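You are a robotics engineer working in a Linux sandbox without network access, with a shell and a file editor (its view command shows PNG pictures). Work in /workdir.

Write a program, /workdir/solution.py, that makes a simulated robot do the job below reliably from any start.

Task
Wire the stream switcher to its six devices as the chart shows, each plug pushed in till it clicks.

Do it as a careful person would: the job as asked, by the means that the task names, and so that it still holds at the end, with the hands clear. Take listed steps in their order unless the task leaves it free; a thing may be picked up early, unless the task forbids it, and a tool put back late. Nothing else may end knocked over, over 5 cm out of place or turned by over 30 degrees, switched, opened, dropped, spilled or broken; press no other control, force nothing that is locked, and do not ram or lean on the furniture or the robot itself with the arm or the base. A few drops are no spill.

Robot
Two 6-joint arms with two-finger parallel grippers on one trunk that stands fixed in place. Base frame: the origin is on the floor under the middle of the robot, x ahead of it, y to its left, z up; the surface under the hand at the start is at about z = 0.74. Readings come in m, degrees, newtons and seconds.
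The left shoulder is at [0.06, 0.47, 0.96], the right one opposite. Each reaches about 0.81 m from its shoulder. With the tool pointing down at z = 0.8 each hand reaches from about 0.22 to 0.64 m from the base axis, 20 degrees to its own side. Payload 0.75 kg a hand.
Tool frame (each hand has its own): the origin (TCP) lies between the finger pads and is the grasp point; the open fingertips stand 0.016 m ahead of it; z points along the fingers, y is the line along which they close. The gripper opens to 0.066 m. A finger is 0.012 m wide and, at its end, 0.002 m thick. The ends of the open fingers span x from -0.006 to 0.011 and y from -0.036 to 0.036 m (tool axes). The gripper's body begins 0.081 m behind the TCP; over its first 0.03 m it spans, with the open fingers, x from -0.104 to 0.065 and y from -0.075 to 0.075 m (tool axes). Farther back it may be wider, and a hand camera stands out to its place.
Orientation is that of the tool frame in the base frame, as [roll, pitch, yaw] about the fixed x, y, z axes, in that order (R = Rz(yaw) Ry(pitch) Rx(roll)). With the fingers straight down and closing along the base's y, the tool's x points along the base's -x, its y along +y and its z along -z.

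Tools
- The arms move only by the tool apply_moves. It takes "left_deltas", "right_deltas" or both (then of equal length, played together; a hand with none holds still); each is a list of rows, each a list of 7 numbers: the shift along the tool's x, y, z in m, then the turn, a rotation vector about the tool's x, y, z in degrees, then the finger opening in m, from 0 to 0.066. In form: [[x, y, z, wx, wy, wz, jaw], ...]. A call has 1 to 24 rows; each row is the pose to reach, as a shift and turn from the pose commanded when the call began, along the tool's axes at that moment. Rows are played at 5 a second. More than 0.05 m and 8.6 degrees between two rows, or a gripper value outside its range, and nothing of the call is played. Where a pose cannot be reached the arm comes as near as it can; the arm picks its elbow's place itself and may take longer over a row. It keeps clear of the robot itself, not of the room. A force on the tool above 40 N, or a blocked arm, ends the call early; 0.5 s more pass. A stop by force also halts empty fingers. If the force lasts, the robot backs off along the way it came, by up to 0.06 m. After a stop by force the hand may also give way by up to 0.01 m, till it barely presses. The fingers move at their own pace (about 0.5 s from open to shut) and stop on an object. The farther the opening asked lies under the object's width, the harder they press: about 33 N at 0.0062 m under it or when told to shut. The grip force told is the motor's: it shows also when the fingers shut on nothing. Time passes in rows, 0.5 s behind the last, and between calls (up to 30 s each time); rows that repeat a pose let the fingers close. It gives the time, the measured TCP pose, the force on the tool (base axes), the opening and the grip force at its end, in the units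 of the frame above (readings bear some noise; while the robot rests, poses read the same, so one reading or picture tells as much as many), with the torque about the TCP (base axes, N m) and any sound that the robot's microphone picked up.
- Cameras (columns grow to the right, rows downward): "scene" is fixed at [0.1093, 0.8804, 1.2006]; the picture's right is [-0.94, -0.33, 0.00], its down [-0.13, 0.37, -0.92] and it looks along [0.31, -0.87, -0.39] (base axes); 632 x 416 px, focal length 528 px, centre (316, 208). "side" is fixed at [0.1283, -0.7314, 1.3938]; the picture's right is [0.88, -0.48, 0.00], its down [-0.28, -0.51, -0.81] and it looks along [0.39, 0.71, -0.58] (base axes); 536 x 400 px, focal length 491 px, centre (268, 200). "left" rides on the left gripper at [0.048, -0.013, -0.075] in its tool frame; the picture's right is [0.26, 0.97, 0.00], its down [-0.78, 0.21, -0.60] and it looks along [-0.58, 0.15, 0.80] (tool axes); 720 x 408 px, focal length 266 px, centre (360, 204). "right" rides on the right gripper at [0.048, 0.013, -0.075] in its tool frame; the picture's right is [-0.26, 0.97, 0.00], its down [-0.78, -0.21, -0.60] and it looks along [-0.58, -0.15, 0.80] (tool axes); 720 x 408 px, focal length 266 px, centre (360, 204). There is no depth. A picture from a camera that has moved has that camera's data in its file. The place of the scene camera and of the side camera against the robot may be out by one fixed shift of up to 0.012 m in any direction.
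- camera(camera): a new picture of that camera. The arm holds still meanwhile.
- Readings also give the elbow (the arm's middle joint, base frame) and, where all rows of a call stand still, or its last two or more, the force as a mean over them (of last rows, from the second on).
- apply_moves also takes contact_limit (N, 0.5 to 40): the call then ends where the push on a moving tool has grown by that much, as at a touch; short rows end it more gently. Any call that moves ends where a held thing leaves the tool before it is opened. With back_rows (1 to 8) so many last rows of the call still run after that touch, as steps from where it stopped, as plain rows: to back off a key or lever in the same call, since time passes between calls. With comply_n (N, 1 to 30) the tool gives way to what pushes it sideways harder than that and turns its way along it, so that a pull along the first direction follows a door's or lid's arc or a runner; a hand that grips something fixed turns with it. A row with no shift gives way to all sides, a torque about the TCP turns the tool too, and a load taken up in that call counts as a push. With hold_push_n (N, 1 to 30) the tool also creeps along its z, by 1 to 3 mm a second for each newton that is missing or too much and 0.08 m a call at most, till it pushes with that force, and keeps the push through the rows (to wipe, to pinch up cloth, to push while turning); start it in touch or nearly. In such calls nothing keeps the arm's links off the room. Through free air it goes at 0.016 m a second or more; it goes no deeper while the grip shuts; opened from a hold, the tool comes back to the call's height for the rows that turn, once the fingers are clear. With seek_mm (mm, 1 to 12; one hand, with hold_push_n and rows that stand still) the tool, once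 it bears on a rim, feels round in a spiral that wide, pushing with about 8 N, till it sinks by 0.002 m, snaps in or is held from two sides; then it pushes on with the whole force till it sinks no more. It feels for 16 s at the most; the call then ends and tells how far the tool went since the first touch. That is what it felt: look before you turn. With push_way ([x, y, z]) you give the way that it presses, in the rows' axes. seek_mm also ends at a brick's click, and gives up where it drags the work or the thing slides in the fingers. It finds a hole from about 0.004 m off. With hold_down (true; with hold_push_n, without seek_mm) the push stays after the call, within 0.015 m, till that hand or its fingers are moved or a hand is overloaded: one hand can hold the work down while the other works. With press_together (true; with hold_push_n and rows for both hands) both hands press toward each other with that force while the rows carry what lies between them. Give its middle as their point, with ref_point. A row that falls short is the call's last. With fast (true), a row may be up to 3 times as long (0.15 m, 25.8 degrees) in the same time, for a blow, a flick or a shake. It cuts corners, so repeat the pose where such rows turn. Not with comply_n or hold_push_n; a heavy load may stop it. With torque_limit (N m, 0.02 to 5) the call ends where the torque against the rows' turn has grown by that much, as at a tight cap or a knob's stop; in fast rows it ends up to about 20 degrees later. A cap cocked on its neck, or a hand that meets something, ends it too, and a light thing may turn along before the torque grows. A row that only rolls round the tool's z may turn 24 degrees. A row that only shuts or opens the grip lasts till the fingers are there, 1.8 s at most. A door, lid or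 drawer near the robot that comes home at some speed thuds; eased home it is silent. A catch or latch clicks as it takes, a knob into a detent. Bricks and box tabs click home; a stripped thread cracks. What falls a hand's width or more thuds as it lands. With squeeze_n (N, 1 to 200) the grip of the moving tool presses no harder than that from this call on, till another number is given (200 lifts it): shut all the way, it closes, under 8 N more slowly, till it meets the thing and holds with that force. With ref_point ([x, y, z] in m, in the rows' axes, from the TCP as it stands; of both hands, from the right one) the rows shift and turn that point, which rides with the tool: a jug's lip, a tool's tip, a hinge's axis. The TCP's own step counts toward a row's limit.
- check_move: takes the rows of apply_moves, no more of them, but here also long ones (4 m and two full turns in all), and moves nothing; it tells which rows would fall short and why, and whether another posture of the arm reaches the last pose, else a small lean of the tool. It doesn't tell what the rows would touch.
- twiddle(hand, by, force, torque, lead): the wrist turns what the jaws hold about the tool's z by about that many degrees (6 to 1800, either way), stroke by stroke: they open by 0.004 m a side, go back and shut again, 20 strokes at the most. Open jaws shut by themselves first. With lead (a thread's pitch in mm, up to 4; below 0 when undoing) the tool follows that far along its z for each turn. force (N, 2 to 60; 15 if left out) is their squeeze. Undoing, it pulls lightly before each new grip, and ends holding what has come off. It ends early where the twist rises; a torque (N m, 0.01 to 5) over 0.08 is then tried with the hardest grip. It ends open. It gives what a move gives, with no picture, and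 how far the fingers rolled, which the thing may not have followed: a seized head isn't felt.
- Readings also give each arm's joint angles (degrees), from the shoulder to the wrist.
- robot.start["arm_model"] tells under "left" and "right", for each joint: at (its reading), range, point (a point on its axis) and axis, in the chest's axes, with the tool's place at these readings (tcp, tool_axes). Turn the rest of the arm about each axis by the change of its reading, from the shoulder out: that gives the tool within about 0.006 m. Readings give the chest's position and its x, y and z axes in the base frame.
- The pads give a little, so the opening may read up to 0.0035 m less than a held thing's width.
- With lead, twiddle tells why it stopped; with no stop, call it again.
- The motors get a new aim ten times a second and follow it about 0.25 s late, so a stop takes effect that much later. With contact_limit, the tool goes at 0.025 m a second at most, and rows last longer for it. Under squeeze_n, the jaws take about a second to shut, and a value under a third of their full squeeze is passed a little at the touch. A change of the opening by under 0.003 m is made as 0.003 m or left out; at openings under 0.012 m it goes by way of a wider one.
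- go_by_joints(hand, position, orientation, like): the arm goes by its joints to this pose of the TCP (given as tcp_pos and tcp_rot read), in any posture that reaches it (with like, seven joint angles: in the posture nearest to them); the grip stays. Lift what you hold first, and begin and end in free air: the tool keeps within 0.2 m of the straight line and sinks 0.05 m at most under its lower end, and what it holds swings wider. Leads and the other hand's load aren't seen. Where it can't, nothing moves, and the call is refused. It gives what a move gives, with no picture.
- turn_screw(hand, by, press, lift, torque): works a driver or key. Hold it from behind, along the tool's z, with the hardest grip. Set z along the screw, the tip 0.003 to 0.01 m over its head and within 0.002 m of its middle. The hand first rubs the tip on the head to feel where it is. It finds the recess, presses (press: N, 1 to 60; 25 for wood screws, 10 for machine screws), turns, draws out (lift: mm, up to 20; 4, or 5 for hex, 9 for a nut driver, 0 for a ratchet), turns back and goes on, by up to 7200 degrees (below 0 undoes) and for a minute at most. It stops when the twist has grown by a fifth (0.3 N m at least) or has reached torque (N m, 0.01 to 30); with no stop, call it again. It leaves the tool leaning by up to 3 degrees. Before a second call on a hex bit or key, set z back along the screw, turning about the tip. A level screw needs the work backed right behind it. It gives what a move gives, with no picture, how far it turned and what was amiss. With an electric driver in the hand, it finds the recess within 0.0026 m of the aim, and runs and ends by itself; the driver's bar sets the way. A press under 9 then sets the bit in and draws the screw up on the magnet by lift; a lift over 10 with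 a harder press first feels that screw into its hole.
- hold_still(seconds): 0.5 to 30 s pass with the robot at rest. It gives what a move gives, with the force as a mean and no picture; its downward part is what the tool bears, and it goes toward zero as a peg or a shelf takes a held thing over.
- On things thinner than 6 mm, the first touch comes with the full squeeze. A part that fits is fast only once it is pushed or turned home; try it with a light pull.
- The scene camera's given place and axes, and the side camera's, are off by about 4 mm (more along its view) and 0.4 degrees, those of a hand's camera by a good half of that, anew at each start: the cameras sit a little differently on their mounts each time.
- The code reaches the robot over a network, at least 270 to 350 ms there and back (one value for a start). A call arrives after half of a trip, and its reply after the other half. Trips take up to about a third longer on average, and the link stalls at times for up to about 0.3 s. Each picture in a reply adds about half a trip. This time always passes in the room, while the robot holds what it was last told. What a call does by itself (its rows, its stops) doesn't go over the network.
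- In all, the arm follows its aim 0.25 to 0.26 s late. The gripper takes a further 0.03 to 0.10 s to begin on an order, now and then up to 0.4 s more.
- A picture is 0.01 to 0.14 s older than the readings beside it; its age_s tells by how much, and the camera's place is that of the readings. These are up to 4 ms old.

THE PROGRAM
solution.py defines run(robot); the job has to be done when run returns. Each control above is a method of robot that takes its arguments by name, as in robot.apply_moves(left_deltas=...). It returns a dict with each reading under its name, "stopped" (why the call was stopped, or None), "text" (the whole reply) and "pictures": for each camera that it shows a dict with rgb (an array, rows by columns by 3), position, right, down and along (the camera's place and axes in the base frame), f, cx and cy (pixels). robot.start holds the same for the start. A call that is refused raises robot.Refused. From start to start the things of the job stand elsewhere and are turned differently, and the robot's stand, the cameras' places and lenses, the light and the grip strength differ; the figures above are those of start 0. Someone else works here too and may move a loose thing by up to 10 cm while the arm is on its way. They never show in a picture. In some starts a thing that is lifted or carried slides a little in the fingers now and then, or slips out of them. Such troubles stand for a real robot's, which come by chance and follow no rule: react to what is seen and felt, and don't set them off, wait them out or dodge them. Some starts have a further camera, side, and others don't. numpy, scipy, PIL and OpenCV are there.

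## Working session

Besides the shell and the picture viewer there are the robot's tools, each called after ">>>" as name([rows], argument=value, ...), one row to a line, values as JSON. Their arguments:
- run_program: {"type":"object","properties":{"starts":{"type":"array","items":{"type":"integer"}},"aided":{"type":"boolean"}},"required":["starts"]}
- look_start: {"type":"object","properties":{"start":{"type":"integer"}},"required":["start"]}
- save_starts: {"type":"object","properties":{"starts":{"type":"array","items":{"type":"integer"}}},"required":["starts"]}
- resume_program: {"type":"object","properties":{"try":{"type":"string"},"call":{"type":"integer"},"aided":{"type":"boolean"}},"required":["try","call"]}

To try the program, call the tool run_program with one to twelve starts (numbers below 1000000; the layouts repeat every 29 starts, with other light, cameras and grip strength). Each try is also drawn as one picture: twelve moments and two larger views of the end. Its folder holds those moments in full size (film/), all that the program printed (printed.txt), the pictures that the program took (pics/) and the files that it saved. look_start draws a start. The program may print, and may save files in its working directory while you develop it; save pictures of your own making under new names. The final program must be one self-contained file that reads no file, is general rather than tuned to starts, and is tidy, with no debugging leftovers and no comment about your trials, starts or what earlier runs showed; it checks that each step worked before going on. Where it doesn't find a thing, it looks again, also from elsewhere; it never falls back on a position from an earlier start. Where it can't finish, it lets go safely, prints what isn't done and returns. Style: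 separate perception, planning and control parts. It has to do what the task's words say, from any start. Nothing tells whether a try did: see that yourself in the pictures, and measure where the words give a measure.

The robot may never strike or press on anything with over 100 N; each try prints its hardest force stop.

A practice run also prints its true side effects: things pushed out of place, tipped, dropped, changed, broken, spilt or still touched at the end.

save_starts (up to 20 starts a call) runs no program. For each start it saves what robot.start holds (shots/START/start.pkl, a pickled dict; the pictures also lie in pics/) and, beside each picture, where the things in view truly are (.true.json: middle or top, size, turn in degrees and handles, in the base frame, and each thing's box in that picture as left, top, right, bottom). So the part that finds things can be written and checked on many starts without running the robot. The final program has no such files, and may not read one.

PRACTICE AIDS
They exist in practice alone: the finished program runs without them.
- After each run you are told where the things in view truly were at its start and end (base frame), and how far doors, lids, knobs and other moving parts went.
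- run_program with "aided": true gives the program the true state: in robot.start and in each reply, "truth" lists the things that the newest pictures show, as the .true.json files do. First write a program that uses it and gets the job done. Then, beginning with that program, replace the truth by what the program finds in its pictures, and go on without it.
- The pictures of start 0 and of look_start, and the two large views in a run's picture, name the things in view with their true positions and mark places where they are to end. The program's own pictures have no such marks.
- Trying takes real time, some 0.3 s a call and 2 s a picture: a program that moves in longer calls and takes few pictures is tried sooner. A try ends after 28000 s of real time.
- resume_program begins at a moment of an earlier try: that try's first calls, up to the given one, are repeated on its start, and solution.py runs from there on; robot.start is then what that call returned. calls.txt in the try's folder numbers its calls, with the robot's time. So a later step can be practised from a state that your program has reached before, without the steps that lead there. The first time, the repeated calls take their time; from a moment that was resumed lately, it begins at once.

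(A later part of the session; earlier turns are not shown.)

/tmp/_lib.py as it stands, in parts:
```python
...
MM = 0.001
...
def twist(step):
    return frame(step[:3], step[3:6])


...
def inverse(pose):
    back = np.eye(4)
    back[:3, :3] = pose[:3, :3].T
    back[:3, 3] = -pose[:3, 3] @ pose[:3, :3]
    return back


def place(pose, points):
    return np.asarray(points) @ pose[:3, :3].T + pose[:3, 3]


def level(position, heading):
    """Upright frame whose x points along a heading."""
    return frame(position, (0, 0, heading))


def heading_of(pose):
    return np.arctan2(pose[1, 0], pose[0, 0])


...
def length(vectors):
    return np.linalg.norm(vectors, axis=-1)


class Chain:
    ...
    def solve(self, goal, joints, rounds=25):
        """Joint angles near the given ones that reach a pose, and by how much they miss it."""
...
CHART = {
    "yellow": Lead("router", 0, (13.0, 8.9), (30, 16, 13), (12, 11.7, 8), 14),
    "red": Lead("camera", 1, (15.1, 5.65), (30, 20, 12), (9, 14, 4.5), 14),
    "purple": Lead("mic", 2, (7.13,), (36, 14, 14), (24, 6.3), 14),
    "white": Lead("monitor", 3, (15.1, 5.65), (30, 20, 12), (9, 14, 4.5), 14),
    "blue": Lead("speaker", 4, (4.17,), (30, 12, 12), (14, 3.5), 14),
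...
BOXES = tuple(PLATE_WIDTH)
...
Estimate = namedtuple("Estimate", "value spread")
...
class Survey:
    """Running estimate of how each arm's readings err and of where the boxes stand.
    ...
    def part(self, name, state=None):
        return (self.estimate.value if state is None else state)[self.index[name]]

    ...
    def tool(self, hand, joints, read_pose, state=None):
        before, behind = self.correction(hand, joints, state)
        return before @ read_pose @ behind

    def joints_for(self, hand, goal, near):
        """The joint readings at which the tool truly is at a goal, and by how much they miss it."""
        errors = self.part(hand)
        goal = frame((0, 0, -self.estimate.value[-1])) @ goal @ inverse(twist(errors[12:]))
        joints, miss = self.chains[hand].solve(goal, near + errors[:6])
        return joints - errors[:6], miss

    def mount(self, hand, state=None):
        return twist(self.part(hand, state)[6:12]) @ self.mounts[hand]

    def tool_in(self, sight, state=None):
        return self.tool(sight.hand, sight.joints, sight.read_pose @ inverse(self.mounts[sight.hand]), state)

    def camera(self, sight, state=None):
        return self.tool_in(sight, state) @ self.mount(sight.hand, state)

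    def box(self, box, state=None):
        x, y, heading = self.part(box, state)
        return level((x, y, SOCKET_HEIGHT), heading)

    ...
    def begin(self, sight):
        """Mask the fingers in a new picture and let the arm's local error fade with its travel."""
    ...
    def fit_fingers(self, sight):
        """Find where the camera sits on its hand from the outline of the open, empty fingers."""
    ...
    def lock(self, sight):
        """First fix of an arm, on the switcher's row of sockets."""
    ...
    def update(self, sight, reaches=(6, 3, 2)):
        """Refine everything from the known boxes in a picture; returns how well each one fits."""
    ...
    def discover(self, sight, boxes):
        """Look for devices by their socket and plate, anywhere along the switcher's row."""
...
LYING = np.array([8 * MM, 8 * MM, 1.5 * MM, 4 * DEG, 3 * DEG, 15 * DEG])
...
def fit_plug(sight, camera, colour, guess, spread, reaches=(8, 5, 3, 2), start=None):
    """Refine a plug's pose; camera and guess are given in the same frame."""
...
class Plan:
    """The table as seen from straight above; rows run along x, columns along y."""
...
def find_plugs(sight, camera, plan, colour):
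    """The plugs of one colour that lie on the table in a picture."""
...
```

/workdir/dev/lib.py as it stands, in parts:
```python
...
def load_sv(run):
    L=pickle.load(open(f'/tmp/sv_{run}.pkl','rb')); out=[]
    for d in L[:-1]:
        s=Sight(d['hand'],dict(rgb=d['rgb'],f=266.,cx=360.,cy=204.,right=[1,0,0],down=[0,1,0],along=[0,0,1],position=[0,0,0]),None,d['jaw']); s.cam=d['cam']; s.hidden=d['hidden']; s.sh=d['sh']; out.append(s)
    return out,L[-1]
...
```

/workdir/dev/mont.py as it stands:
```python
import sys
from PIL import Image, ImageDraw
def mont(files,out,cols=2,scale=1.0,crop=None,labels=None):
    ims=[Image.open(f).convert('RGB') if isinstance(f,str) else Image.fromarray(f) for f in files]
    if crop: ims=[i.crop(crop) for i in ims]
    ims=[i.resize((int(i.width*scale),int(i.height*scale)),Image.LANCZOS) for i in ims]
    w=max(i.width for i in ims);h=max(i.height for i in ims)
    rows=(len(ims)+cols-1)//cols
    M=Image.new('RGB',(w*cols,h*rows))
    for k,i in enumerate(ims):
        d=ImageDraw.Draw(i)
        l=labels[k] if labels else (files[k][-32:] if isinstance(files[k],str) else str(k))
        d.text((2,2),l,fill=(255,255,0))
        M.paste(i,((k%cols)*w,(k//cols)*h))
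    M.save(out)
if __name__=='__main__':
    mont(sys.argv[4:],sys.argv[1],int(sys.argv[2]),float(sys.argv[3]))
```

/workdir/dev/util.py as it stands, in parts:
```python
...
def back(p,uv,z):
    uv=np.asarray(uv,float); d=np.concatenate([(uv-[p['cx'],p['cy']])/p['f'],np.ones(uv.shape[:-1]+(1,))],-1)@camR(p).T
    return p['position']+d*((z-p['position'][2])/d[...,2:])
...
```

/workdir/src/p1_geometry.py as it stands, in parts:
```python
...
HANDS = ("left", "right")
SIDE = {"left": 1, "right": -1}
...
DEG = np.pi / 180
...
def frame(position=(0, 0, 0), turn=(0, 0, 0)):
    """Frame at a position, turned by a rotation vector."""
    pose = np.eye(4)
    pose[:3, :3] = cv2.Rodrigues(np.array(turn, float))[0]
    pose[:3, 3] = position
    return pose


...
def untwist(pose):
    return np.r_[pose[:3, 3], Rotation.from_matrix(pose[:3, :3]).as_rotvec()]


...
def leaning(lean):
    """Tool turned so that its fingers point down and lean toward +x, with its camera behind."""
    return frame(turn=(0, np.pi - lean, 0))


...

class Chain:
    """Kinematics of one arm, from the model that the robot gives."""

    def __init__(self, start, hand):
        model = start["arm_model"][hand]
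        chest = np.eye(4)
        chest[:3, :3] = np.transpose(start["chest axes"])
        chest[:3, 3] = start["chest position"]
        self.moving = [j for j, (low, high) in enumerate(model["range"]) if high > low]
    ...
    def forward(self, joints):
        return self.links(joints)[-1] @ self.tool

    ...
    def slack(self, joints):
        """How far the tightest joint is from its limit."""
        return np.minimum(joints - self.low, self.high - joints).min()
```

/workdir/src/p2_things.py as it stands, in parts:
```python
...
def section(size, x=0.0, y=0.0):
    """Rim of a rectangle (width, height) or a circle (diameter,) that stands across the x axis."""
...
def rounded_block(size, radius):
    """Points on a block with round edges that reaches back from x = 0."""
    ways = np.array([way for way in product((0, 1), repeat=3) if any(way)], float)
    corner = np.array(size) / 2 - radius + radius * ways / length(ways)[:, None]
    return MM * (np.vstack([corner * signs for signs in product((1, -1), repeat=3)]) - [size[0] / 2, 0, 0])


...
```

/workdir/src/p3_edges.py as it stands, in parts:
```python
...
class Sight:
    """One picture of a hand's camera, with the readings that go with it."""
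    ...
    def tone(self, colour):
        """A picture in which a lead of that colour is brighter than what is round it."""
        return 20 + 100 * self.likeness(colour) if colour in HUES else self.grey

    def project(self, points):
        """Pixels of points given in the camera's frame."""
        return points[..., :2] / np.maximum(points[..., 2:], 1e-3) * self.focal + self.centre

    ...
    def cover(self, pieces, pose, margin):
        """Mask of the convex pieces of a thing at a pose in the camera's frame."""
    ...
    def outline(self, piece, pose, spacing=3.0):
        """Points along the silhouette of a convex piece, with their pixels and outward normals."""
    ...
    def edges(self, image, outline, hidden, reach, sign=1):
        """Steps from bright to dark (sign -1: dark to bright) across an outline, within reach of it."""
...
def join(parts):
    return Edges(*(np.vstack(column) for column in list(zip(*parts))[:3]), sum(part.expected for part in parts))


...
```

View /workdir/view/a.png

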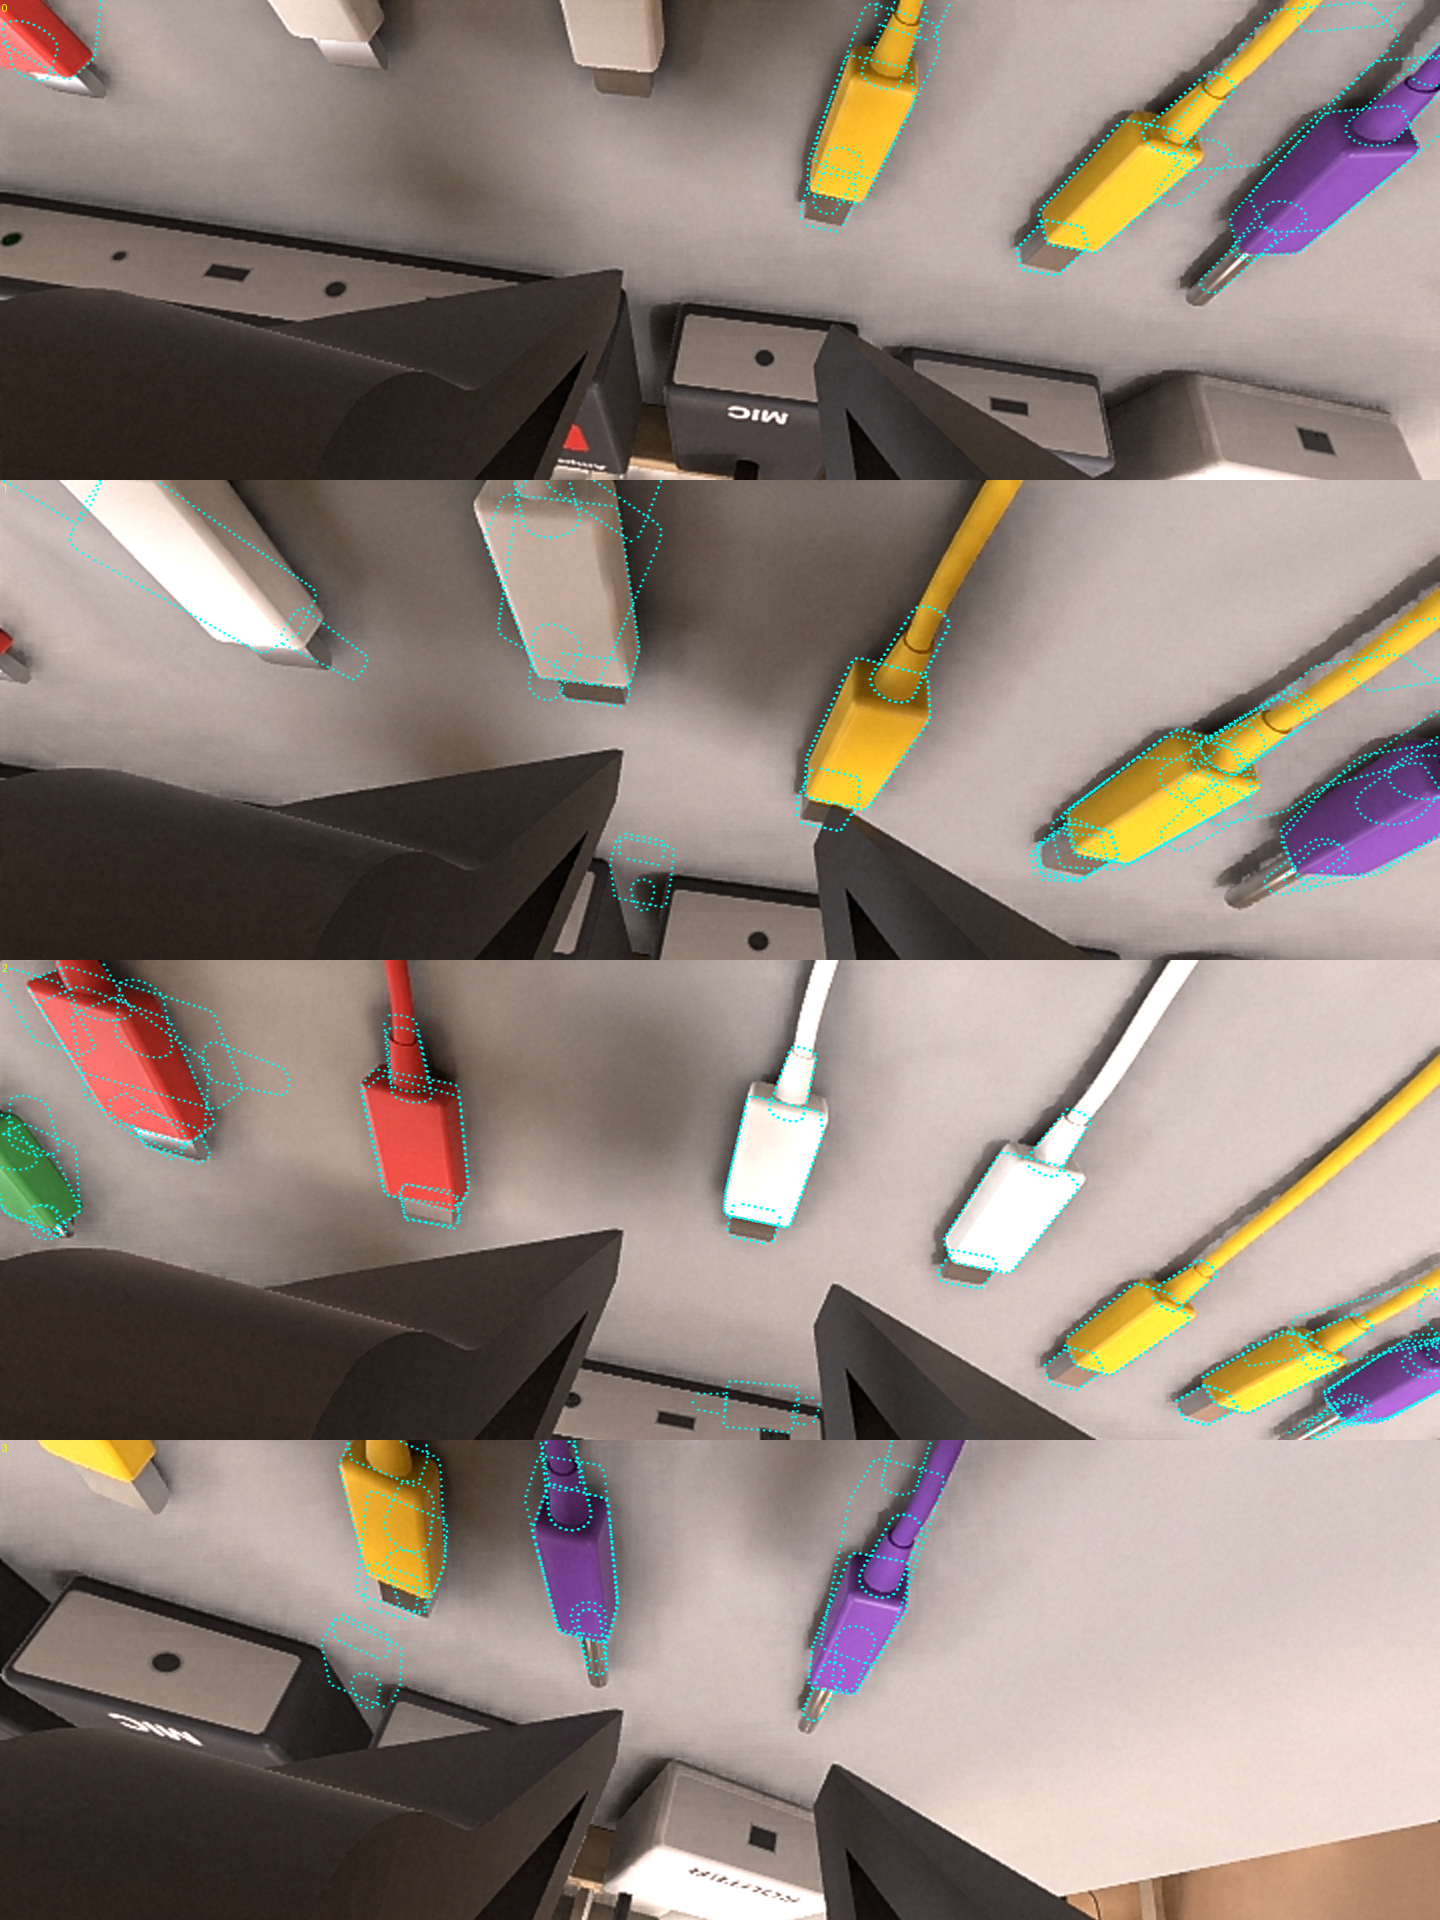

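```bash
cd /workdir/dev; cat > t8.py <<'E'
from lib import *
obs=[]
for run in ['004_start0','006_start1','006_start2','006_start15']:
    P,B=load_sv(run); cl=[]
    for s in P:
        plan=Plan(s,s.cam)
        for c in CHART:
            for sc,p in find_plugs(s,s.cam,plan,c):
                if p.pose[0,3]<B['switcher'][0]-0.005 and p.share>0.75 and p.seen>0.6 and abs(heading_of(p.pose))<1:
                    for k in cl:
                        if k[0]==c and length(k[1][0].pose[:3,3]-p.pose[:3,3])<0.015: k[1].append(p); break
                    else: cl.append((c,[p]))
    for c,ps in cl:
        if len(ps)<3: continue
        pose=level(np.median([p.pose[:3,3] for p in ps],0),np.median([heading_of(p.pose) for p in ps])); views=[]
        for s in P:
            if not s.sh: continue
            p=fit_plug(s,s.cam,c,pose,LYING*0.4,(4,3,2))
            if p.share>0.7 and p.seen>0.5 and length(pose[:3,3]-s.cam[:3,3])<0.22:
                s2=Sight.__new__(Sight); s2.focal=s.focal; s2.centre=s.centre; s2.hidden=s.hidden; s2.grey=s.grey.astype(np.uint8); s2.cam=s.cam; s2.t=s.tone(c).astype(np.uint8); views.append(s2)
        if len(views)>=3: obs.append((run,c,pose,views))
print([(o[1],len(o[3])) for o in obs])
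pickle.dump([(r,c,p,[v.__dict__ for v in vs]) for r,c,p,vs in obs],open('/tmp/plugobs.pkl','wb'))
E
python3 t8.py
cat > t9.py <<'E'
from lib import *
obs=pickle.load(open('/tmp/plugobs.pkl','rb'))
def mk(d): s=Sight.__new__(Sight); s.__dict__=d; return s
def pieces(D): return rounded_block(D[:3],D[3]), np.vstack([section((D[4],),-D[0]),section((D[5],),-D[0]-10)])
def bary(piece,pts,s,pose):
    ring=cv2.convexHull(s.project(place(pose,piece)).astype(np.float32),returnPoints=False).ravel()
    W=np.zeros((len(pts),len(piece))); best=np.full(len(pts),9.)
    for i,j in zip(ring,np.roll(ring,1)):
        d=piece[j]-piece[i]; t=np.clip((pts-piece[i])@d/(d@d+1e-15),0,1); e=length(pts-piece[i]-t[:,None]*d); b=e<best
        W[b]=0; W[b,i]=1-t[b]; W[b,j]=t[b]; best[b]=e[b]
    return W
for c in CHART:
    O=[[o[2],[mk(v) for v in o[3]]] for o in obs if o[1]==c]
    D=np.r_[CHART[c].body,1.5,9,6.5,0.]; D0=D.copy(); sd=np.array([9,float(sys.argv[1]),float(sys.argv[1]),2,3,3,1])
    for reach in (4,3,2.5,2,2):
        A=np.diag(sd**-2.); b=(D-D0)/sd**2; back=[]; allr=[]
        for o in O:
            pose,views=o; ms=[]; body,boot=pieces(D)
            for s in views:
                T=inverse(s.cam)@pose; t=s.t.astype(np.float32); neck=s.outline(boot,T,2); k=neck[0][:,0]>boot[:,0].min()+MM
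                e1=s.edges(t,s.outline(body,T,2),s.hidden|s.cover([boot],T,2),reach); e2=s.edges(t,[x[k] for x in neck],s.hidden|s.cover([body],T,2),reach)
                ms.append((s,bary(body,e1.points,s,T),bary(boot,e2.points,s,T),join([e1,e2])))
            def res(D,x):
                body,boot=pieces(D)
                return np.concatenate([((s.project(place(inverse(s.cam)@pose@twist(x[:6]),np.vstack([W1@body,W2@boot])))+x[6+2*i:8+2*i]-e.pixels)*e.normals).sum(1)+D[6] for i,(s,W1,W2,e) in enumerate(ms)])
            n=6+2*len(ms); z=np.zeros(n); r=res(D,z); J=np.stack([(res(D+1e-4*v,z)-r)/1e-4 for v in np.eye(7)],1); Je=np.stack([(res(D,1e-6*v)-r)/1e-6 for v in np.eye(n)],1)
            w=1/(1+(3*r/reach)**2)/0.5**2; sm=np.r_[0.01,0.01,0.01,0.1,0.1,0.3,[0.5]*(n-6)]
            E=np.linalg.inv(Je.T@(Je*w[:,None])+np.diag(sm**-2)); B=J.T@(Je*w[:,None]); ge=Je.T@(w*r)
            A+=J.T@(J*w[:,None])-B@E@B.T; b+=J.T@(w*r)-B@E@ge; back.append((E,B,ge,r,J,Je))
        dx=-np.linalg.solve(A,b); D+=dx
        for o,(E,B,ge,r,J,Je) in zip(O,back): x=-E@(ge+B.T@dx); o[0]=o[0]@twist(x); allr.append(r+J@dx+Je@x)
    print(c,D.round(2),np.median(abs(np.concatenate(allr))).round(2),'z',[round(float(place(o[0],[-0.015,0,0])[2]-0.74)*1e3,1) for o in O],'pitch',[round(float(o[0][2,0])*57.3) for o in O],'roll',[round(float(o[0][2,1])*57.3) for o in O])
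E
python3 t9.py 3; python3 t9.py 0.01
```

```text
[('red', 3), ('green', 3)]Traceback (most recent call last):
  File "/workdir/dev/t9.py", line 32, in <module>
    print(c,D.round(2),np.median(abs(np.concatenate(allr))).round(2),'z',[round(float(place(o[0],[-0.015,0,0])[2]-0.74)*1e3,1) for o in O],'pitch',[round(float(o[0][2,0])*57.3) for o in O],'roll',[round(float(o[0][2,1])*57.3) for o in O])
                                     ~~~~~~~~~~~~~~^^^^^^
ValueError: need at least one array to concatenate
Traceback (most recent call last):
  File "/workdir/dev/t9.py", line 32, in <module>
    print(c,D.round(2),np.median(abs(np.concatenate(allr))).round(2),'z',[round(float(place(o[0],[-0.015,0,0])[2]-0.74)*1e3,1) for o in O],'pitch',[round(float(o[0][2,0])*57.3) for o in O],'roll',[round(float(o[0][2,1])*57.3) for o in O])
                                     ~~~~~~~~~~~~~~^^^^^^
ValueError: need at least one array to concatenate
```

```bash
cd /workdir/src
cat > p7_arm.py <<'E'


# ---------------------------------------------------------------- control: one arm

class Arm:
    """Moves one hand to true poses, making up for its readings' errors and its joints' friction."""

    # How far a joint's aim has to lead it for it to move up, and to move down.
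    LEAD_UP = np.array([0.2, 0.4, 0.45, 0.25, 0.25, 0.25]) * DEG
    LEAD_DOWN = np.array([0.2, 0.8, 0.4, 0.25, 0.25, 0.25]) * DEG

    def __init__(self, rig, hand):
        self.rig, self.hand = rig, hand
        self.chain = rig.survey.chains[hand]
        self.aim, self.aim_joints = self.read_pose, self.joints
        self.jaw = self.opening

    @property
    def joints(self):
        return np.radians(self.rig.reply[self.hand + "_joint angles"])[self.chain.moving]

    @property
    def read_pose(self):
        return read_pose(self.rig.reply, self.hand)

    @property
    def opening(self):
        return self.rig.reply[self.hand + "_gripper_width"]

    @property
    def pose(self):
        return self.rig.survey.tool(self.hand, self.joints, self.read_pose)

    def play(self, aims, **options):
        """Send poses to the motors, 24 at a time; returns why they were stopped, if they were."""
        for first in range(0, len(aims), 24):
            steps = [untwist(inverse(self.aim) @ aim) for aim in aims[first:first + 24]]
            rows = [[*step[:3], *np.degrees(step[3:]), self.jaw] for step in steps]
            reply = self.rig.call("apply_moves", **{self.hand + "_deltas": np.array(rows).tolist()}, **options)
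            self.aim = aims[first:first + 24][-1]
            self.aim_joints, _ = self.chain.solve(self.aim, self.joints)
            if reply["stopped"]:
                return reply["stopped"]
        return None

    def led(self, target, way, lead):
        """The aim that brings the joints to a target when they come to it by a given way."""
        lead = np.where(way > 0.04 * DEG, np.maximum(lead, self.LEAD_UP), lead)
        lead = np.where(way < -0.04 * DEG, np.minimum(lead, -self.LEAD_DOWN), lead)
        return self.chain.forward(target + lead)

    def move(self, *goals, pace=0.03, jaw=None, **options):
        """Go along straight lines through true poses."""
        self.jaw = self.jaw if jaw is None else jaw
        joints, aims = self.joints, [self.aim]
        for goal in goals:
            target, _ = self.rig.survey.joints_for(self.hand, goal, joints)
            near, _ = self.rig.survey.joints_for(self.hand, toward(goal, self.chain.forward(joints), 0.01), target)
            aims += between(aims[-1], self.led(target, target - near, np.zeros(6)), pace)
            joints = target
        return self.play(aims[1:], **options)

    def settle(self, goal, point, tolerance, rounds=4):
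        """Nudge the hand till a point that it carries is where it would be with the tool at the goal."""
        for _ in range(rounds):
            if length(place(self.pose, point) - place(goal, point)) < tolerance:
                return True
            target, _ = self.rig.survey.joints_for(self.hand, goal, self.joints)
            lead = np.clip(self.aim_joints - self.joints, -2.5 * self.LEAD_DOWN, 2.5 * self.LEAD_UP)
            self.play(between(self.aim, self.led(target, target - self.joints, lead), 0.03))
        return length(place(self.pose, point) - place(goal, point)) < tolerance

    def grip(self, jaw, **options):
        self.jaw = jaw
        self.play([self.aim], **options)

    def anchor(self, goal):
        """Go to a true pose in free air by an absolute order, after which the aim is known again."""
        target, _ = self.rig.survey.joints_for(self.hand, goal, self.joints)
        aim, like = self.chain.forward(target), np.zeros(7)
        like[self.chain.moving] = np.degrees(target)
        angles = Rotation.from_matrix(aim[:3, :3]).as_euler("xyz", degrees=True)
        self.rig.call("go_by_joints", hand=self.hand, position=aim[:3, 3].tolist(),
                      orientation=angles.tolist(), like=like.tolist())
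        self.aim, self.aim_joints = aim, target

    def look(self):
        """Take a picture and let the survey learn from it."""
        picture = self.rig.robot.camera(camera=self.hand)["pictures"][self.hand]
        sight, survey = Sight(self.hand, picture, self.joints, self.opening), self.rig.survey
        survey.begin(sight)
        sight.fits = survey.update(sight) if self.hand in survey.locked else {}
        return sight


class Rig:
    """The robot, its newest readings and what is known of the room."""

    def __init__(self, robot):
        self.robot, self.reply = robot, robot.start
        start = robot.start
        mounts = {hand: inverse(read_pose(start, hand)) @ Sight(hand, start["pictures"][hand], None, 0).read_pose
                  for hand in HANDS}
        self.survey = Survey({hand: Chain(start, hand) for hand in HANDS}, mounts)
        self.arms = {hand: Arm(self, hand) for hand in HANDS}

    def call(self, control, **arguments):
        self.reply = getattr(self.robot, control)(**arguments)
        return self.reply


def read_pose(reply, hand):
    turn = Rotation.from_euler("xyz", reply[hand + "_tcp_rot"], degrees=True)
    return frame(reply[hand + "_tcp_pos"], turn.as_rotvec())
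E
python3 - <<'E'
s=open('p1_geometry.py').read()
s=s.replace('''class Chain:''','''def between(start, end, pace):
    """Poses on the straight way from one pose to another, a pace or 7 degrees apart at most."""
    step = untwist(inverse(start) @ end)
    count = int(max(length(step[:3]) / pace, length(step[3:]) / (7 * DEG))) + 1
    return [start @ twist(step * (k + 1) / count) for k in range(count)]


def toward(start, end, distance):
    """The pose that lies a distance along the way from one pose to another."""
    step = untwist(inverse(start) @ end)
    return start @ twist(step * min(1, distance / (length(step[:3]) + 0.1 * length(step[3:]) + 1e-9)))


def raised(pose, height):
    return frame((0, 0, height)) @ pose


class Chain:''')
open('p1_geometry.py','w').write(s)
E
cd ../dev; sed -i '/^def read_pose/,+1d' lib.py
cat > hooks.py <<'E'


# ---- dev hooks
import pickle as _pk, traceback as _tb
_LOG = []; _N = [0]; VERB = [False]
np.set_printoptions(precision=4, suppress=True, linewidth=200)
_call = Rig.call
def _lcall(self, control, **a):
    _N[0] += 1
    r = _call(self, control, **a)
    extra = [l for l in r['text'].split('\n') if not l.startswith(('left_', 'right_', 'chest', 'time'))]
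    _LOG.append(dict(kind='call', n=_N[0], control=control, args=a, reply={k: v for k, v in r.items() if k not in ('pictures',)},
                     aim={h: x.aim for h, x in self.arms.items()}, pose={h: x.pose for h, x in self.arms.items()}))
    if VERB[0] or extra or r['stopped']:
        h = a.get('hand') or ('left' if 'left_deltas' in a else 'right')
        print(f"  #{_N[0]} t{r['time']} {h[0]} {(self.arms[h].pose[:3, 3]*1e3).round(1)} F{r[h+'_contact_force']} w{r[h+'_gripper_width']} {r['stopped'] or ''} {extra or ''}")
    return r
Rig.call = _lcall
_look = Arm.look
def _llook(self):
    _N[0] += 1
    before = Estimate(*[x.copy() for x in self.rig.survey.estimate])
    s = _look(self); S = self.rig.survey; s.n = _N[0]
    _LOG.append(dict(kind='look', n=_N[0], hand=s.hand, joints=s.joints, jaw=s.jaw, cam=S.camera(s), mount=S.mount(s.hand), tool=S.tool_in(s), fits=s.fits,
                     boxes={b: S.box(b) for b in S.known}, before=tuple(before), known=list(S.known)))
    return s
Arm.look = _llook
_run = run
def run(robot):
    try: _run(robot)
    except Exception: _tb.print_exc(); print(_tb.format_exc())
    finally: _pk.dump(_LOG, open('log.pkl', 'wb'))
E
cat > mk.sh <<'E'
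#!/bin/bash
cd /workdir; cat src/p*.py $1 dev/hooks.py > solution.py; python3 -m py_compile solution.py
E
chmod +x mk.sh
cat > x1.py <<'E'

def tool_at(x, y, z, lean, heading=0):
    return level((x, y, z), heading * DEG) @ leaning(lean * DEG)

def survey_all(rig):
    S = rig.survey
    for h in HANDS:
        a = rig.arms[h]; a.anchor(tool_at(0.30, SIDE[h] * 0.33, 0.98, 0))
        s = a.look(); print('fingers', S.fit_fingers(s))
    for h in HANDS:
        a = rig.arms[h]; k = SIDE[h]
        for v in ((0.46, 0.1, 0.9, 20, 0), (0.46, 0.2, 0.9, 20, 0), (0.46, 0.32, 0.9, 15, 0), (0.46, 0.22, 0.86, 30, -15), (0.46, 0.12, 0.85, 38, 10)):
            a.move(tool_at(v[0], k * v[1], v[2], v[3], k * v[4]), jaw=0.0); s = a.look()
            if h not in S.locked: print('lock', S.lock(s))
            if S.known: S.discover(s, [b for b in BOXES if b not in S.known])
        yield h
        a.move(tool_at(0.30, k * 0.33, 0.98, 0))

def run(robot):
    rig = Rig(robot); S = rig.survey
    for h in survey_all(rig):
        a = rig.arms[h]; k = SIDE[h]; plugs = []
        for v in ((0.40, 0.08, 0.93, 0, 0), (0.40, 0.22, 0.93, 0, 0), (0.40, 0.38, 0.93, 0, 0), (0.34, 0.3, 0.93, 0, 0), (0.34, 0.12, 0.93, 0, 0)):
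            a.move(tool_at(v[0], k * v[1], v[2], v[3], k * v[4]), jaw=0.066); s = a.look(); cam = S.camera(s); plan = Plan(s, cam)
            for c in CHART:
                for sc, p in find_plugs(s, cam, plan, c):
                    if p.share > 0.75 and p.seen > 0.8 and abs(heading_of(p.pose)) < 1 and p.pose[0, 3] < S.part('switcher')[0] and k * p.pose[1, 3] > 0.03 and all(length(p.pose[:3, 3] - q.pose[:3, 3]) > 0.025 for q in plugs): plugs.append(p)
        print(h, [(p.colour, p.pose[:2, 3].round(3).tolist()) for p in plugs])
        done = set()
        for p in plugs:
            if p.colour in done: continue
            done.add(p.colour); mid = place(p.pose, [-0.02, 0, 0]); hd = heading_of(p.pose) / DEG
            for dx, dy, dz, lean, dh in ((0, 0, 0.06, 5, 0), (-0.03, 0, 0.04, 20, 0), (0.02, 0, 0.035, 0, 0), (0, 0.0, 0.04, 10, 50 * k)):
                g = level(mid, (hd + dh) * DEG) @ frame((dx, dy, dz)) @ leaning(lean * DEG)
                q, miss = S.joints_for(h, g, a.joints)
                if miss < 1e-3 and a.chain.slack(q) > 0.03 and abs(q[4]) > 0.2: a.move(g); a.look()
            a.move(raised(a.pose, 0.05))
    print(S.known, S.estimate.value[-1])
E
./mk.sh dev/x1.py
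```

```text
(no output)
```

>>> run_program(starts=[0,3,8,17])

```text
start 0: the program ran to its end; ended at 136 s after 100 calls; force stops 0; side effects: none; picture: runs/008_start0/film.png
truly, at the start (base frame, m): yellow lead middle [0.346, 0.283, 0.744]; yellow plug middle [0.47, 0.308, 0.746], turned -94.0 degrees; yellow plug middle [0.465, 0.238, 0.746], turned -94.0 degrees; red lead middle [0.343, -0.02, 0.743]; red plug middle [0.464, 0.012, 0.746], turned -92.0 degrees; red plug middle [0.462, -0.058, 0.746], turned -92.0 degrees; purple lead middle [0.334, 0.357, 0.744]; purple plug middle [0.452, 0.421, 0.747], turned -76.0 degrees; purple plug middle [0.469, 0.353, 0.747], turned -77.0 degrees; white lead middle [0.319, 0.136, 0.743]; white plug middle [0.437, 0.177, 0.746], turned -87.0 degrees; white plug middle [0.441, 0.107, 0.746], turned -87.0 degrees; blue lead middle [0.36, -0.312, 0.743]; blue plug middle [0.485, -0.29, 0.746], turned -96.0 degrees; blue plug middle [0.477, -0.36, 0.746], turned -96.0 degrees; green lead middle [0.388, -0.141, 0.743]
truly, at the end (base frame, m): yellow lead middle [0.346, 0.283, 0.744]; yellow plug middle [0.47, 0.308, 0.746], turned -94.0 degrees; yellow plug middle [0.465, 0.238, 0.746], turned -94.0 degrees; red lead middle [0.343, -0.02, 0.743]; red plug middle [0.464, 0.012, 0.746], turned -92.0 degrees; red plug middle [0.461, -0.059, 0.746], turned -93.0 degrees; purple lead middle [0.334, 0.357, 0.744]; purple plug middle [0.452, 0.421, 0.747], turned -76.0 degrees; purple plug middle [0.469, 0.353, 0.747], turned -77.0 degrees; white lead middle [0.319, 0.136, 0.743]; white plug middle [0.437, 0.177, 0.746], turned -87.0 degrees; white plug middle [0.441, 0.107, 0.746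], turned -87.0 degrees; blue lead middle [0.36, -0.312, 0.743]; blue plug middle [0.485, -0.29, 0.746], turned -96.0 degrees; blue plug middle [0.477, -0.36, 0.746], turned -96.0 degrees; green lead middle [0.388, -0.141, 0.743]
98.0 r [ 335.9 -123.2  921.6] F[-5.4, -7.5, -0.7] w0.0658  ["right joints allow a turn about the tool's z of: [120.0, -220.0]"]
right [('red', [0.478, -0.066]), ('blue', [0.485, -0.365]), ('green', [0.524, -0.123]), ('green', [0.518, -0.192]), ('blue', [0.494, -0.299])]
  #73 t101.2 r [452.7 -70.8 794.9] F[-8.6, -8.0, 1.4] w0.0658  ["right joints allow a turn about the tool's z of: [120.0, -220.0]"]
  #75 t103.2 r [423.  -67.7 773.3] F[6.8, 9.3, -4.7] w0.0658  ["right joints allow a turn about the tool's z of: [100.0, -240.0]"]
  #77 t105.3 r [473.4 -72.  770.6] F[-12.0, -10.9, 1.8] w0.0658  ["right joints allow a turn about the tool's z of: [120.0, -220.0]"]
  #79 t108.2 r [453.2 -73.3 763.4] F[6.9, 7.5, -3.7] w0.0658  ["right joints allow a turn about the tool's z of: [60.0, -280.0]"]
  #81 t110.1 r [448.3 -77.3 797.2] F[1.4, 3.4, -2.8] w0.0658  ["right joints allow a turn about the tool's z of: [70.0, -280.0]"]
  #82 t113.0 r [ 461.2 -363.2  797.5] F[8.0, 2.3, -3.9] w0.0658  ["right joints allow a turn about the tool's z of: [140.0, -200.0]"]
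  #84 t114.9 r [ 432.3 -359.7  779.3] F[6.7, 1.8, -4.6] w0.0658  ["right joints allow a turn about the tool's z of: [110.0, -230.0]"]
  #86 t116.9 r [ 477.4 -366.5  773.6] F[-8.7, -1.7, 2.1] w0.0658  ["right joints allow a turn about the tool's z of: [150.0, -200.0]"]
  #88 t119.8 r [ 460.  -364.7  777.2] F[6.5, 1.2, -4.5] w0.0658  ["right joints allow a turn about the tool's z of: [80.0, -260.0]"]
  #90 t121.5 r [ 454.8 -366.7  816.7] F[-0.7, 0.1, -4.8] w0.0658  ["right joints allow a turn about the tool's z of: [80.0, -260.0]"]
  #91 t124.1 r [ 496.8 -127.   792.6] F[-10.3, -8.1, 2.0] w0.0658  ["right joints allow a turn about the tool's z of: [120.0, -220.0]"]
  #93 t126.1 r [ 469.7 -123.7  772.3] F[8.0, 8.5, -4.5] w0.0658  ["right joints allow a turn about the tool's z of: [110.0, -240.0]"]
  #95 t128.1 r [ 518.2 -127.8  766.7] F[-13.1, -10.2, 2.3] w0.0658  ["right joints allow a turn about the tool's z of: [130.0, -210.0]"]
  #97 t131.1 r [ 500.4 -127.5  764.9] F[5.9, 4.8, -3.9] w0.0658  ["right joints allow a turn about the tool's z of: [70.0, -270.0]"]
  #99 t132.9 r [ 494.8 -131.8  796.1] F[-0.4, 0.6, -4.3] w0.0658  ["right joints allow a turn about the tool's z of: [70.0, -270.0]"]
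  #100 t136.1 r [ 297.5 -328.6  975.1] F[4.6, 4.4, 0.7] w0.0658  ["right joints allow a turn about the tool's z of: [140.0, -200.0]"]
['switcher', 'router', 'camera', 'mic', 'speaker', 'power', 'monitor'] -0.0005288264814636502

start 3: the program ran to its end; ended at 138 s after 100 calls; force stops 0; side effects: none; picture: runs/008_start3/film.png
truly, at the start (base frame, m): yellow lead middle [0.301, 0.224, 0.743]; yellow plug middle [0.413, 0.283, 0.746], turned -78.0 degrees; yellow plug middle [0.427, 0.215, 0.746], turned -78.0 degrees; red lead middle [0.319, -0.032, 0.743]; red plug middle [0.435, 0.012, 0.746], turned -85.0 degrees; red plug middle [0.443, -0.058, 0.746], turned -86.0 degrees; purple lead middle [0.289, 0.384, 0.743]; purple plug middle [0.412, 0.439, 0.747], turned -81.0 degrees; purple plug middle [0.423, 0.37, 0.747], turned -81.0 degrees; white lead middle [0.376, 0.078, 0.743]; white plug middle [0.465, 0.164, 0.746], turned -62.0 degrees; white plug middle [0.498, 0.102, 0.746], turned -62.0 degrees; blue lead middle [0.371, -0.234, 0.743]; blue plug middle [0.495, -0.257, 0.746], turned -114.0 degrees; blue plug middle [0.466, -0.321, 0.746], turned -118.0 degrees; green lead middle [0.295, -0.139, 0.744]
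truly, at the end (base frame, m): yellow lead middle [0.301, 0.224, 0.743]; yellow plug middle [0.413, 0.283, 0.746], turned -78.0 degrees; yellow plug middle [0.427, 0.215, 0.746], turned -78.0 degrees; red lead middle [0.319, -0.032, 0.743]; red plug middle [0.435, 0.012, 0.746], turned -85.0 degrees; red plug middle [0.443, -0.058, 0.746], turned -86.0 degrees; purple lead middle [0.289, 0.384, 0.743]; purple plug middle [0.412, 0.439, 0.747], turned -81.0 degrees; purple plug middle [0.423, 0.37, 0.747], turned -81.0 degrees; white lead middle [0.376, 0.078, 0.743]; white plug middle [0.465, 0.164, 0.746], turned -62.0 degrees; white plug middle [0.498, 0.102, 0.746], turned -62.0 degrees; blue lead middle [0.371, -0.234, 0.743]; blue plug middle [0.495, -0.257, 0.746], turned -114.0 degrees; blue plug middle [0.466, -0.321, 0.746], turned -118.0 degrees; green lead middle [0.295, -0.139, 0.744]
-200.0]"]
  #71 t100.0 r [ 336.8 -123.5  921.5] F[-6.2, -7.6, -0.6] w0.066  ["right joints allow a turn about the tool's z of: [120.0, -220.0]"]
right [('red', [0.462, -0.058]), ('green', [0.433, -0.11]), ('green', [0.436, -0.182]), ('blue', [0.51, -0.264]), ('blue', [0.481, -0.328])]
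  #73 t103.3 r [437.1 -65.8 797.8] F[-9.8, -10.0, 2.1] w0.066  ["right joints allow a turn about the tool's z of: [130.0, -210.0]"]
  #75 t105.3 r [407.6 -66.4 775.5] F[7.2, 8.9, -4.5] w0.066  ["right joints allow a turn about the tool's z of: [110.0, -230.0]"]
  #77 t107.3 r [458.2 -63.9 770.5] F[-9.3, -11.0, 2.9] w0.066  ["right joints allow a turn about the tool's z of: [130.0, -210.0]"]
  #79 t110.3 r [438.5 -65.6 768. ] F[8.5, 9.5, -5.6] w0.066  ["right joints allow a turn about the tool's z of: [70.0, -270.0]"]
  #81 t112.2 r [434.7 -69.1 801. ] F[-1.7, -1.2, -4.4] w0.066  ["right joints allow a turn about the tool's z of: [70.0, -270.0]"]
  #82 t114.4 r [ 409.3 -113.9  794.2] F[7.9, 8.5, -2.8] w0.066  ["right joints allow a turn about the tool's z of: [120.0, -220.0]"]
  #84 t116.4 r [ 378.4 -114.2  775.8] F[6.3, 8.3, -4.1] w0.066  ["right joints allow a turn about the tool's z of: [100.0, -250.0]"]
  #86 t118.6 r [ 428.  -117.7  769.7] F[-8.4, -7.4, 3.4] w0.066  ["right joints allow a turn about the tool's z of: [130.0, -210.0]"]
  #88 t121.7 r [ 408.1 -115.9  769.4] F[3.6, 1.9, -3.2] w0.066  ["right joints allow a turn about the tool's z of: [70.0, -280.0]"]
  #90 t123.5 r [ 404.7 -119.8  806.9] F[-0.3, -1.2, -4.6] w0.066  ["right joints allow a turn about the tool's z of: [70.0, -270.0]"]
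  #91 t125.5 r [ 488.3 -259.8  793.9] F[5.7, 2.8, -1.9] w0.066  ["right joints allow a turn about the tool's z of: [120.0, -230.0]"]
  #93 t127.5 r [ 459.6 -245.7  776.7] F[8.2, 5.6, -3.9] w0.066  ["right joints allow a turn about the tool's z of: [90.0, -250.0]"]
  #95 t129.8 r [ 504.1 -267.5  772.3] F[-9.5, -4.4, 2.8] w0.066  ["right joints allow a turn about the tool's z of: [120.0, -220.0]"]
  #97 t132.9 r [ 484.7 -260.6  770.3] F[-3.5, -2.9, -1.9] w0.066  ["right joints allow a turn about the tool's z of: [60.0, -280.0]"]
  #99 t134.7 r [ 479.9 -260.9  808.8] F[-0.9, -0.6, -4.9] w0.066  ["right joints allow a turn about the tool's z of: [60.0, -280.0]"]
  #100 t137.9 r [ 296.3 -331.4  976.4] F[5.3, 4.1, 0.2] w0.066  ["right joints allow a turn about the tool's z of: [140.0, -200.0]"]
['switcher', 'router', 'camera', 'mic', 'monitor', 'speaker', 'power'] -1.163725164395013e-05

start 8: the program ran to its end; ended at 143 s after 100 calls; force stops 0; side effects: none; picture: runs/008_start8/film.png
truly, at the start (base frame, m): yellow lead middle [0.354, 0.261, 0.744]; yellow plug middle [0.475, 0.296, 0.746], turned -89.0 degrees; yellow plug middle [0.476, 0.227, 0.747], turned -90.0 degrees; red lead middle [0.364, 0.023, 0.743]; red plug middle [0.487, 0.008, 0.746], turned -113.0 degrees; red plug middle [0.46, -0.056, 0.746], turned -113.0 degrees; purple lead middle [0.312, 0.445, 0.743]; purple plug middle [0.446, 0.434, 0.747], turned -110.0 degrees; purple plug middle [0.423, 0.368, 0.747], turned -110.0 degrees; white lead middle [0.357, 0.192, 0.744]; white plug middle [0.478, 0.167, 0.746], turned -118.0 degrees; white plug middle [0.446, 0.105, 0.746], turned -118.0 degrees; blue lead middle [0.351, -0.242, 0.743]; blue plug middle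 [0.482, -0.253, 0.746], turned -122.0 degrees; blue plug middle [0.445, -0.313, 0.746], turned -122.0 degrees; green lead middle [0.258, -0.162, 0.742]
truly, at the end (base frame, m): yellow lead middle [0.354, 0.261, 0.744]; yellow plug middle [0.475, 0.296, 0.746], turned -89.0 degrees; yellow plug middle [0.476, 0.227, 0.747], turned -90.0 degrees; red lead middle [0.364, 0.023, 0.743]; red plug middle [0.487, 0.008, 0.746], turned -113.0 degrees; red plug middle [0.46, -0.056, 0.746], turned -113.0 degrees; purple lead middle [0.312, 0.445, 0.743]; purple plug middle [0.446, 0.434, 0.747], turned -110.0 degrees; purple plug middle [0.423, 0.368, 0.747], turned -110.0 degrees; white lead middle [0.357, 0.192, 0.744]; white plug middle [0.478, 0.167, 0.746], turned -118.0 degrees; white plug middle [0.446, 0.105, 0.746], turned -118.0 degrees; blue lead middle [0.351, -0.242, 0.743]; blue plug middle [0.482, -0.253, 0.746], turned -122.0 degrees; blue plug middle [0.445, -0.313, 0.746], turned -122.0 degrees; green lead middle [0.258, -0.162, 0.742]
102.3 r [ 337.5 -122.4  919.1] F[-5.0, -7.8, -1.6] w0.0659  ["right joints allow a turn about the tool's z of: [110.0, -230.0]"]
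right [('red', [0.482, -0.065]), ('blue', [0.462, -0.319]), ('green', [0.396, -0.112]), ('green', [0.404, -0.18]), ('blue', [0.499, -0.263])]
  #73 t105.7 r [461.7 -60.1 793.9] F[-11.1, -12.0, 1.2] w0.0659  ["right joints allow a turn about the tool's z of: [90.0, -250.0]"]
  #75 t107.8 r [430.6 -48.6 770.7] F[9.2, 13.1, -3.9] w0.0659  ["right joints allow a turn about the tool's z of: [80.0, -270.0]"]
  #77 t110.1 r [479.2 -73.5 768.8] F[-12.4, -12.8, 2.0] w0.0659  ["right joints allow a turn about the tool's z of: [100.0, -240.0]"]
  #79 t113.3 r [460.  -63.1 773.8] F[-11.4, -14.8, 1.1] w0.0659  ["right joints allow a turn about the tool's z of: [40.0, -300.0]"]
  #81 t115.3 r [456.4 -67.9 806.6] F[-0.8, 0.3, -4.3] w0.0659  ["right joints allow a turn about the tool's z of: [40.0, -300.0]"]
  #82 t118.0 r [ 441.9 -309.7  797.8] F[7.4, 4.0, -4.1] w0.0659  ["right joints allow a turn about the tool's z of: [100.0, -240.0]"]
  #84 t120.1 r [ 414.5 -293.8  778.1] F[2.9, 2.4, 2.1] w0.0659  ["right joints allow a turn about the tool's z of: [70.0, -270.0]"]
  #86 t122.2 r [ 455.6 -323.1  774.6] F[-8.3, -2.5, 2.0] w0.0659  ["right joints allow a turn about the tool's z of: [110.0, -230.0]"]
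  #88 t125.4 r [ 439.7 -310.5  777.5] F[-4.8, -3.1, 1.2] w0.0659  ["right joints allow a turn about the tool's z of: [50.0, -300.0]"]
  #90 t127.3 r [ 434.3 -312.9  818.8] F[-1.3, 0.5, -3.8] w0.0659  ["right joints allow a turn about the tool's z of: [50.0, -290.0]"]
  #91 t130.9 r [ 371.4 -119.3  798.2] F[-5.7, -7.1, 1.9] w0.0659  ["right joints allow a turn about the tool's z of: [120.0, -220.0]"]
  #93 t133.2 r [ 343.9 -122.2  779.2] F[4.6, 7.2, -4.0] w0.0659  ["right joints allow a turn about the tool's z of: [90.0, -250.0]"]
  #95 t135.5 r [ 390.7 -117.7  772.9] F[-6.5, -7.1, 2.0] w0.0659  ["right joints allow a turn about the tool's z of: [120.0, -220.0]"]
  #97 t138.5 r [ 373.9 -118.4  772.6] F[5.6, 5.7, -4.4] w0.0659  ["right joints allow a turn about the tool's z of: [60.0, -280.0]"]
  #99 t140.3 r [ 369.8 -124.8  811. ] F[-0.4, -0.3, -4.7] w0.0659  ["right joints allow a turn about the tool's z of: [60.0, -280.0]"]
  #100 t143.2 r [ 296.9 -329.3  975.4] F[6.0, 4.3, 1.3] w0.0659  ["right joints allow a turn about the tool's z of: [130.0, -210.0]"]
['switcher', 'router', 'camera', 'mic', 'speaker', 'power', 'monitor'] -0.002120945081762646

start 17: the program ran to its end; ended at 145 s after 107 calls; force stops 0; side effects: none; picture: runs/008_start17/film.png
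truly, at the start (base frame, m): yellow lead middle [0.378, 0.236, 0.743]; yellow plug middle [0.489, 0.296, 0.746], turned -78.0 degrees; yellow plug middle [0.504, 0.227, 0.746], turned -78.0 degrees; red lead middle [0.304, -0.03, 0.743]; red plug middle [0.416, 0.025, 0.746], turned -80.0 degrees; red plug middle [0.428, -0.044, 0.746], turned -80.0 degrees; purple lead middle [0.306, 0.425, 0.743]; purple plug middle [0.44, 0.438, 0.747], turned -99.0 degrees; purple plug middle [0.428, 0.369, 0.747], turned -99.0 degrees; white lead middle [0.36, 0.123, 0.743]; white plug middle [0.474, 0.173, 0.746], turned -83.0 degrees; white plug middle [0.483, 0.104, 0.746], turned -83.0 degrees; blue lead middle [0.306, -0.283, 0.743]; blue plug middle [0.426, -0.243, 0.746], turned -87.0 degrees; blue plug middle [0.43, -0.313, 0.746], turned -87.0 degrees; green lead middle [0.303, -0.107, 0.745]
truly, at the end (base frame, m): yellow lead middle [0.378, 0.236, 0.743]; yellow plug middle [0.489, 0.296, 0.746], turned -78.0 degrees; yellow plug middle [0.504, 0.227, 0.746], turned -78.0 degrees; red lead middle [0.304, -0.03, 0.743]; red plug middle [0.416, 0.025, 0.746], turned -80.0 degrees; red plug middle [0.428, -0.044, 0.746], turned -80.0 degrees; purple lead middle [0.306, 0.425, 0.743]; purple plug middle [0.44, 0.438, 0.747], turned -99.0 degrees; purple plug middle [0.428, 0.369, 0.747], turned -99.0 degrees; white lead middle [0.36, 0.123, 0.743]; white plug middle [0.474, 0.173, 0.746], turned -83.0 degrees; white plug middle [0.483, 0.104, 0.746], turned -83.0 degrees; blue lead middle [0.306, -0.283, 0.743]; blue plug middle [0.426, -0.243, 0.746], turned -87.0 degrees; blue plug middle [0.43, -0.313, 0.746], turned -87.0 degrees; green lead middle [0.303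, -0.107, 0.745]
]"]
  #78 t107.4 r [ 336.4 -124.1  920.7] F[-6.0, -7.3, -2.0] w0.066  ["right joints allow a turn about the tool's z of: [120.0, -220.0]"]
right [('red', [0.441, -0.043]), ('blue', [0.436, -0.241]), ('blue', [0.438, -0.31]), ('green', [0.409, -0.196]), ('green', [0.437, -0.133])]
  #80 t110.6 r [415.8 -51.1 797.2] F[-8.0, -10.2, 1.4] w0.066  ["right joints allow a turn about the tool's z of: [130.0, -210.0]"]
  #82 t112.6 r [386.6 -55.9 775.5] F[6.6, 9.5, -4.6] w0.066  ["right joints allow a turn about the tool's z of: [110.0, -230.0]"]
  #84 t114.6 r [436.  -50.  771.2] F[-9.5, -10.0, 1.6] w0.066  ["right joints allow a turn about the tool's z of: [140.0, -210.0]"]
  #86 t117.6 r [417.8 -52.3 769. ] F[10.5, 11.6, -4.5] w0.066  ["right joints allow a turn about the tool's z of: [80.0, -270.0]"]
  #88 t119.4 r [412.4 -57.6 802.5] F[-1.5, -0.7, -4.7] w0.066  ["right joints allow a turn about the tool's z of: [80.0, -260.0]"]
  #89 t121.7 r [ 412.5 -244.6  797.5] F[8.0, 5.5, -4.3] w0.066  ["right joints allow a turn about the tool's z of: [140.0, -200.0]"]
  #91 t123.8 r [ 381.7 -245.8  780.1] F[6.4, 4.9, -4.2] w0.066  ["right joints allow a turn about the tool's z of: [110.0, -240.0]"]
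  #93 t125.8 r [ 429.4 -245.8  773.5] F[-6.6, -3.5, 1.9] w0.066  ["right joints allow a turn about the tool's z of: [150.0, -200.0]"]
  #95 t128.9 r [ 410.7 -247.1  777.7] F[6.3, 3.1, -4.5] w0.066  ["right joints allow a turn about the tool's z of: [80.0, -260.0]"]
  #97 t130.9 r [ 405.9 -250.2  820.5] F[-1.6, -0.9, -3.8] w0.066  ["right joints allow a turn about the tool's z of: [80.0, -260.0]"]
  #98 t132.5 r [ 386.4 -191.2  799.5] F[-5.5, -5.7, 1.9] w0.066  ["right joints allow a turn about the tool's z of: [100.0, -240.0]"]
  #100 t134.5 r [ 360.1 -177.4  780.6] F[0.8, 1.3, 2.7] w0.066  ["right joints allow a turn about the tool's z of: [80.0, -270.0]"]
  #102 t136.5 r [ 404.3 -201.1  773.7] F[-7.5, -4.4, 2.0] w0.066  ["right joints allow a turn about the tool's z of: [110.0, -230.0]"]
  #104 t139.5 r [ 386.2 -192.4  779.8] F[-4.3, -6.8, 2.7] w0.066  ["right joints allow a turn about the tool's z of: [50.0, -290.0]"]
  #106 t141.3 r [ 381.9 -196.5  819.8] F[-0.7, -0.7, -4.0] w0.066  ["right joints allow a turn about the tool's z of: [50.0, -290.0]"]
  #107 t144.4 r [ 296.3 -330.4  975.8] F[4.8, 3.3, 0.3] w0.066  ["right joints allow a turn about the tool's z of: [140.0, -200.0]"]
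['switcher', 'router', 'camera', 'mic', 'speaker', 'power', 'monitor'] -0.0024683555075849847
```

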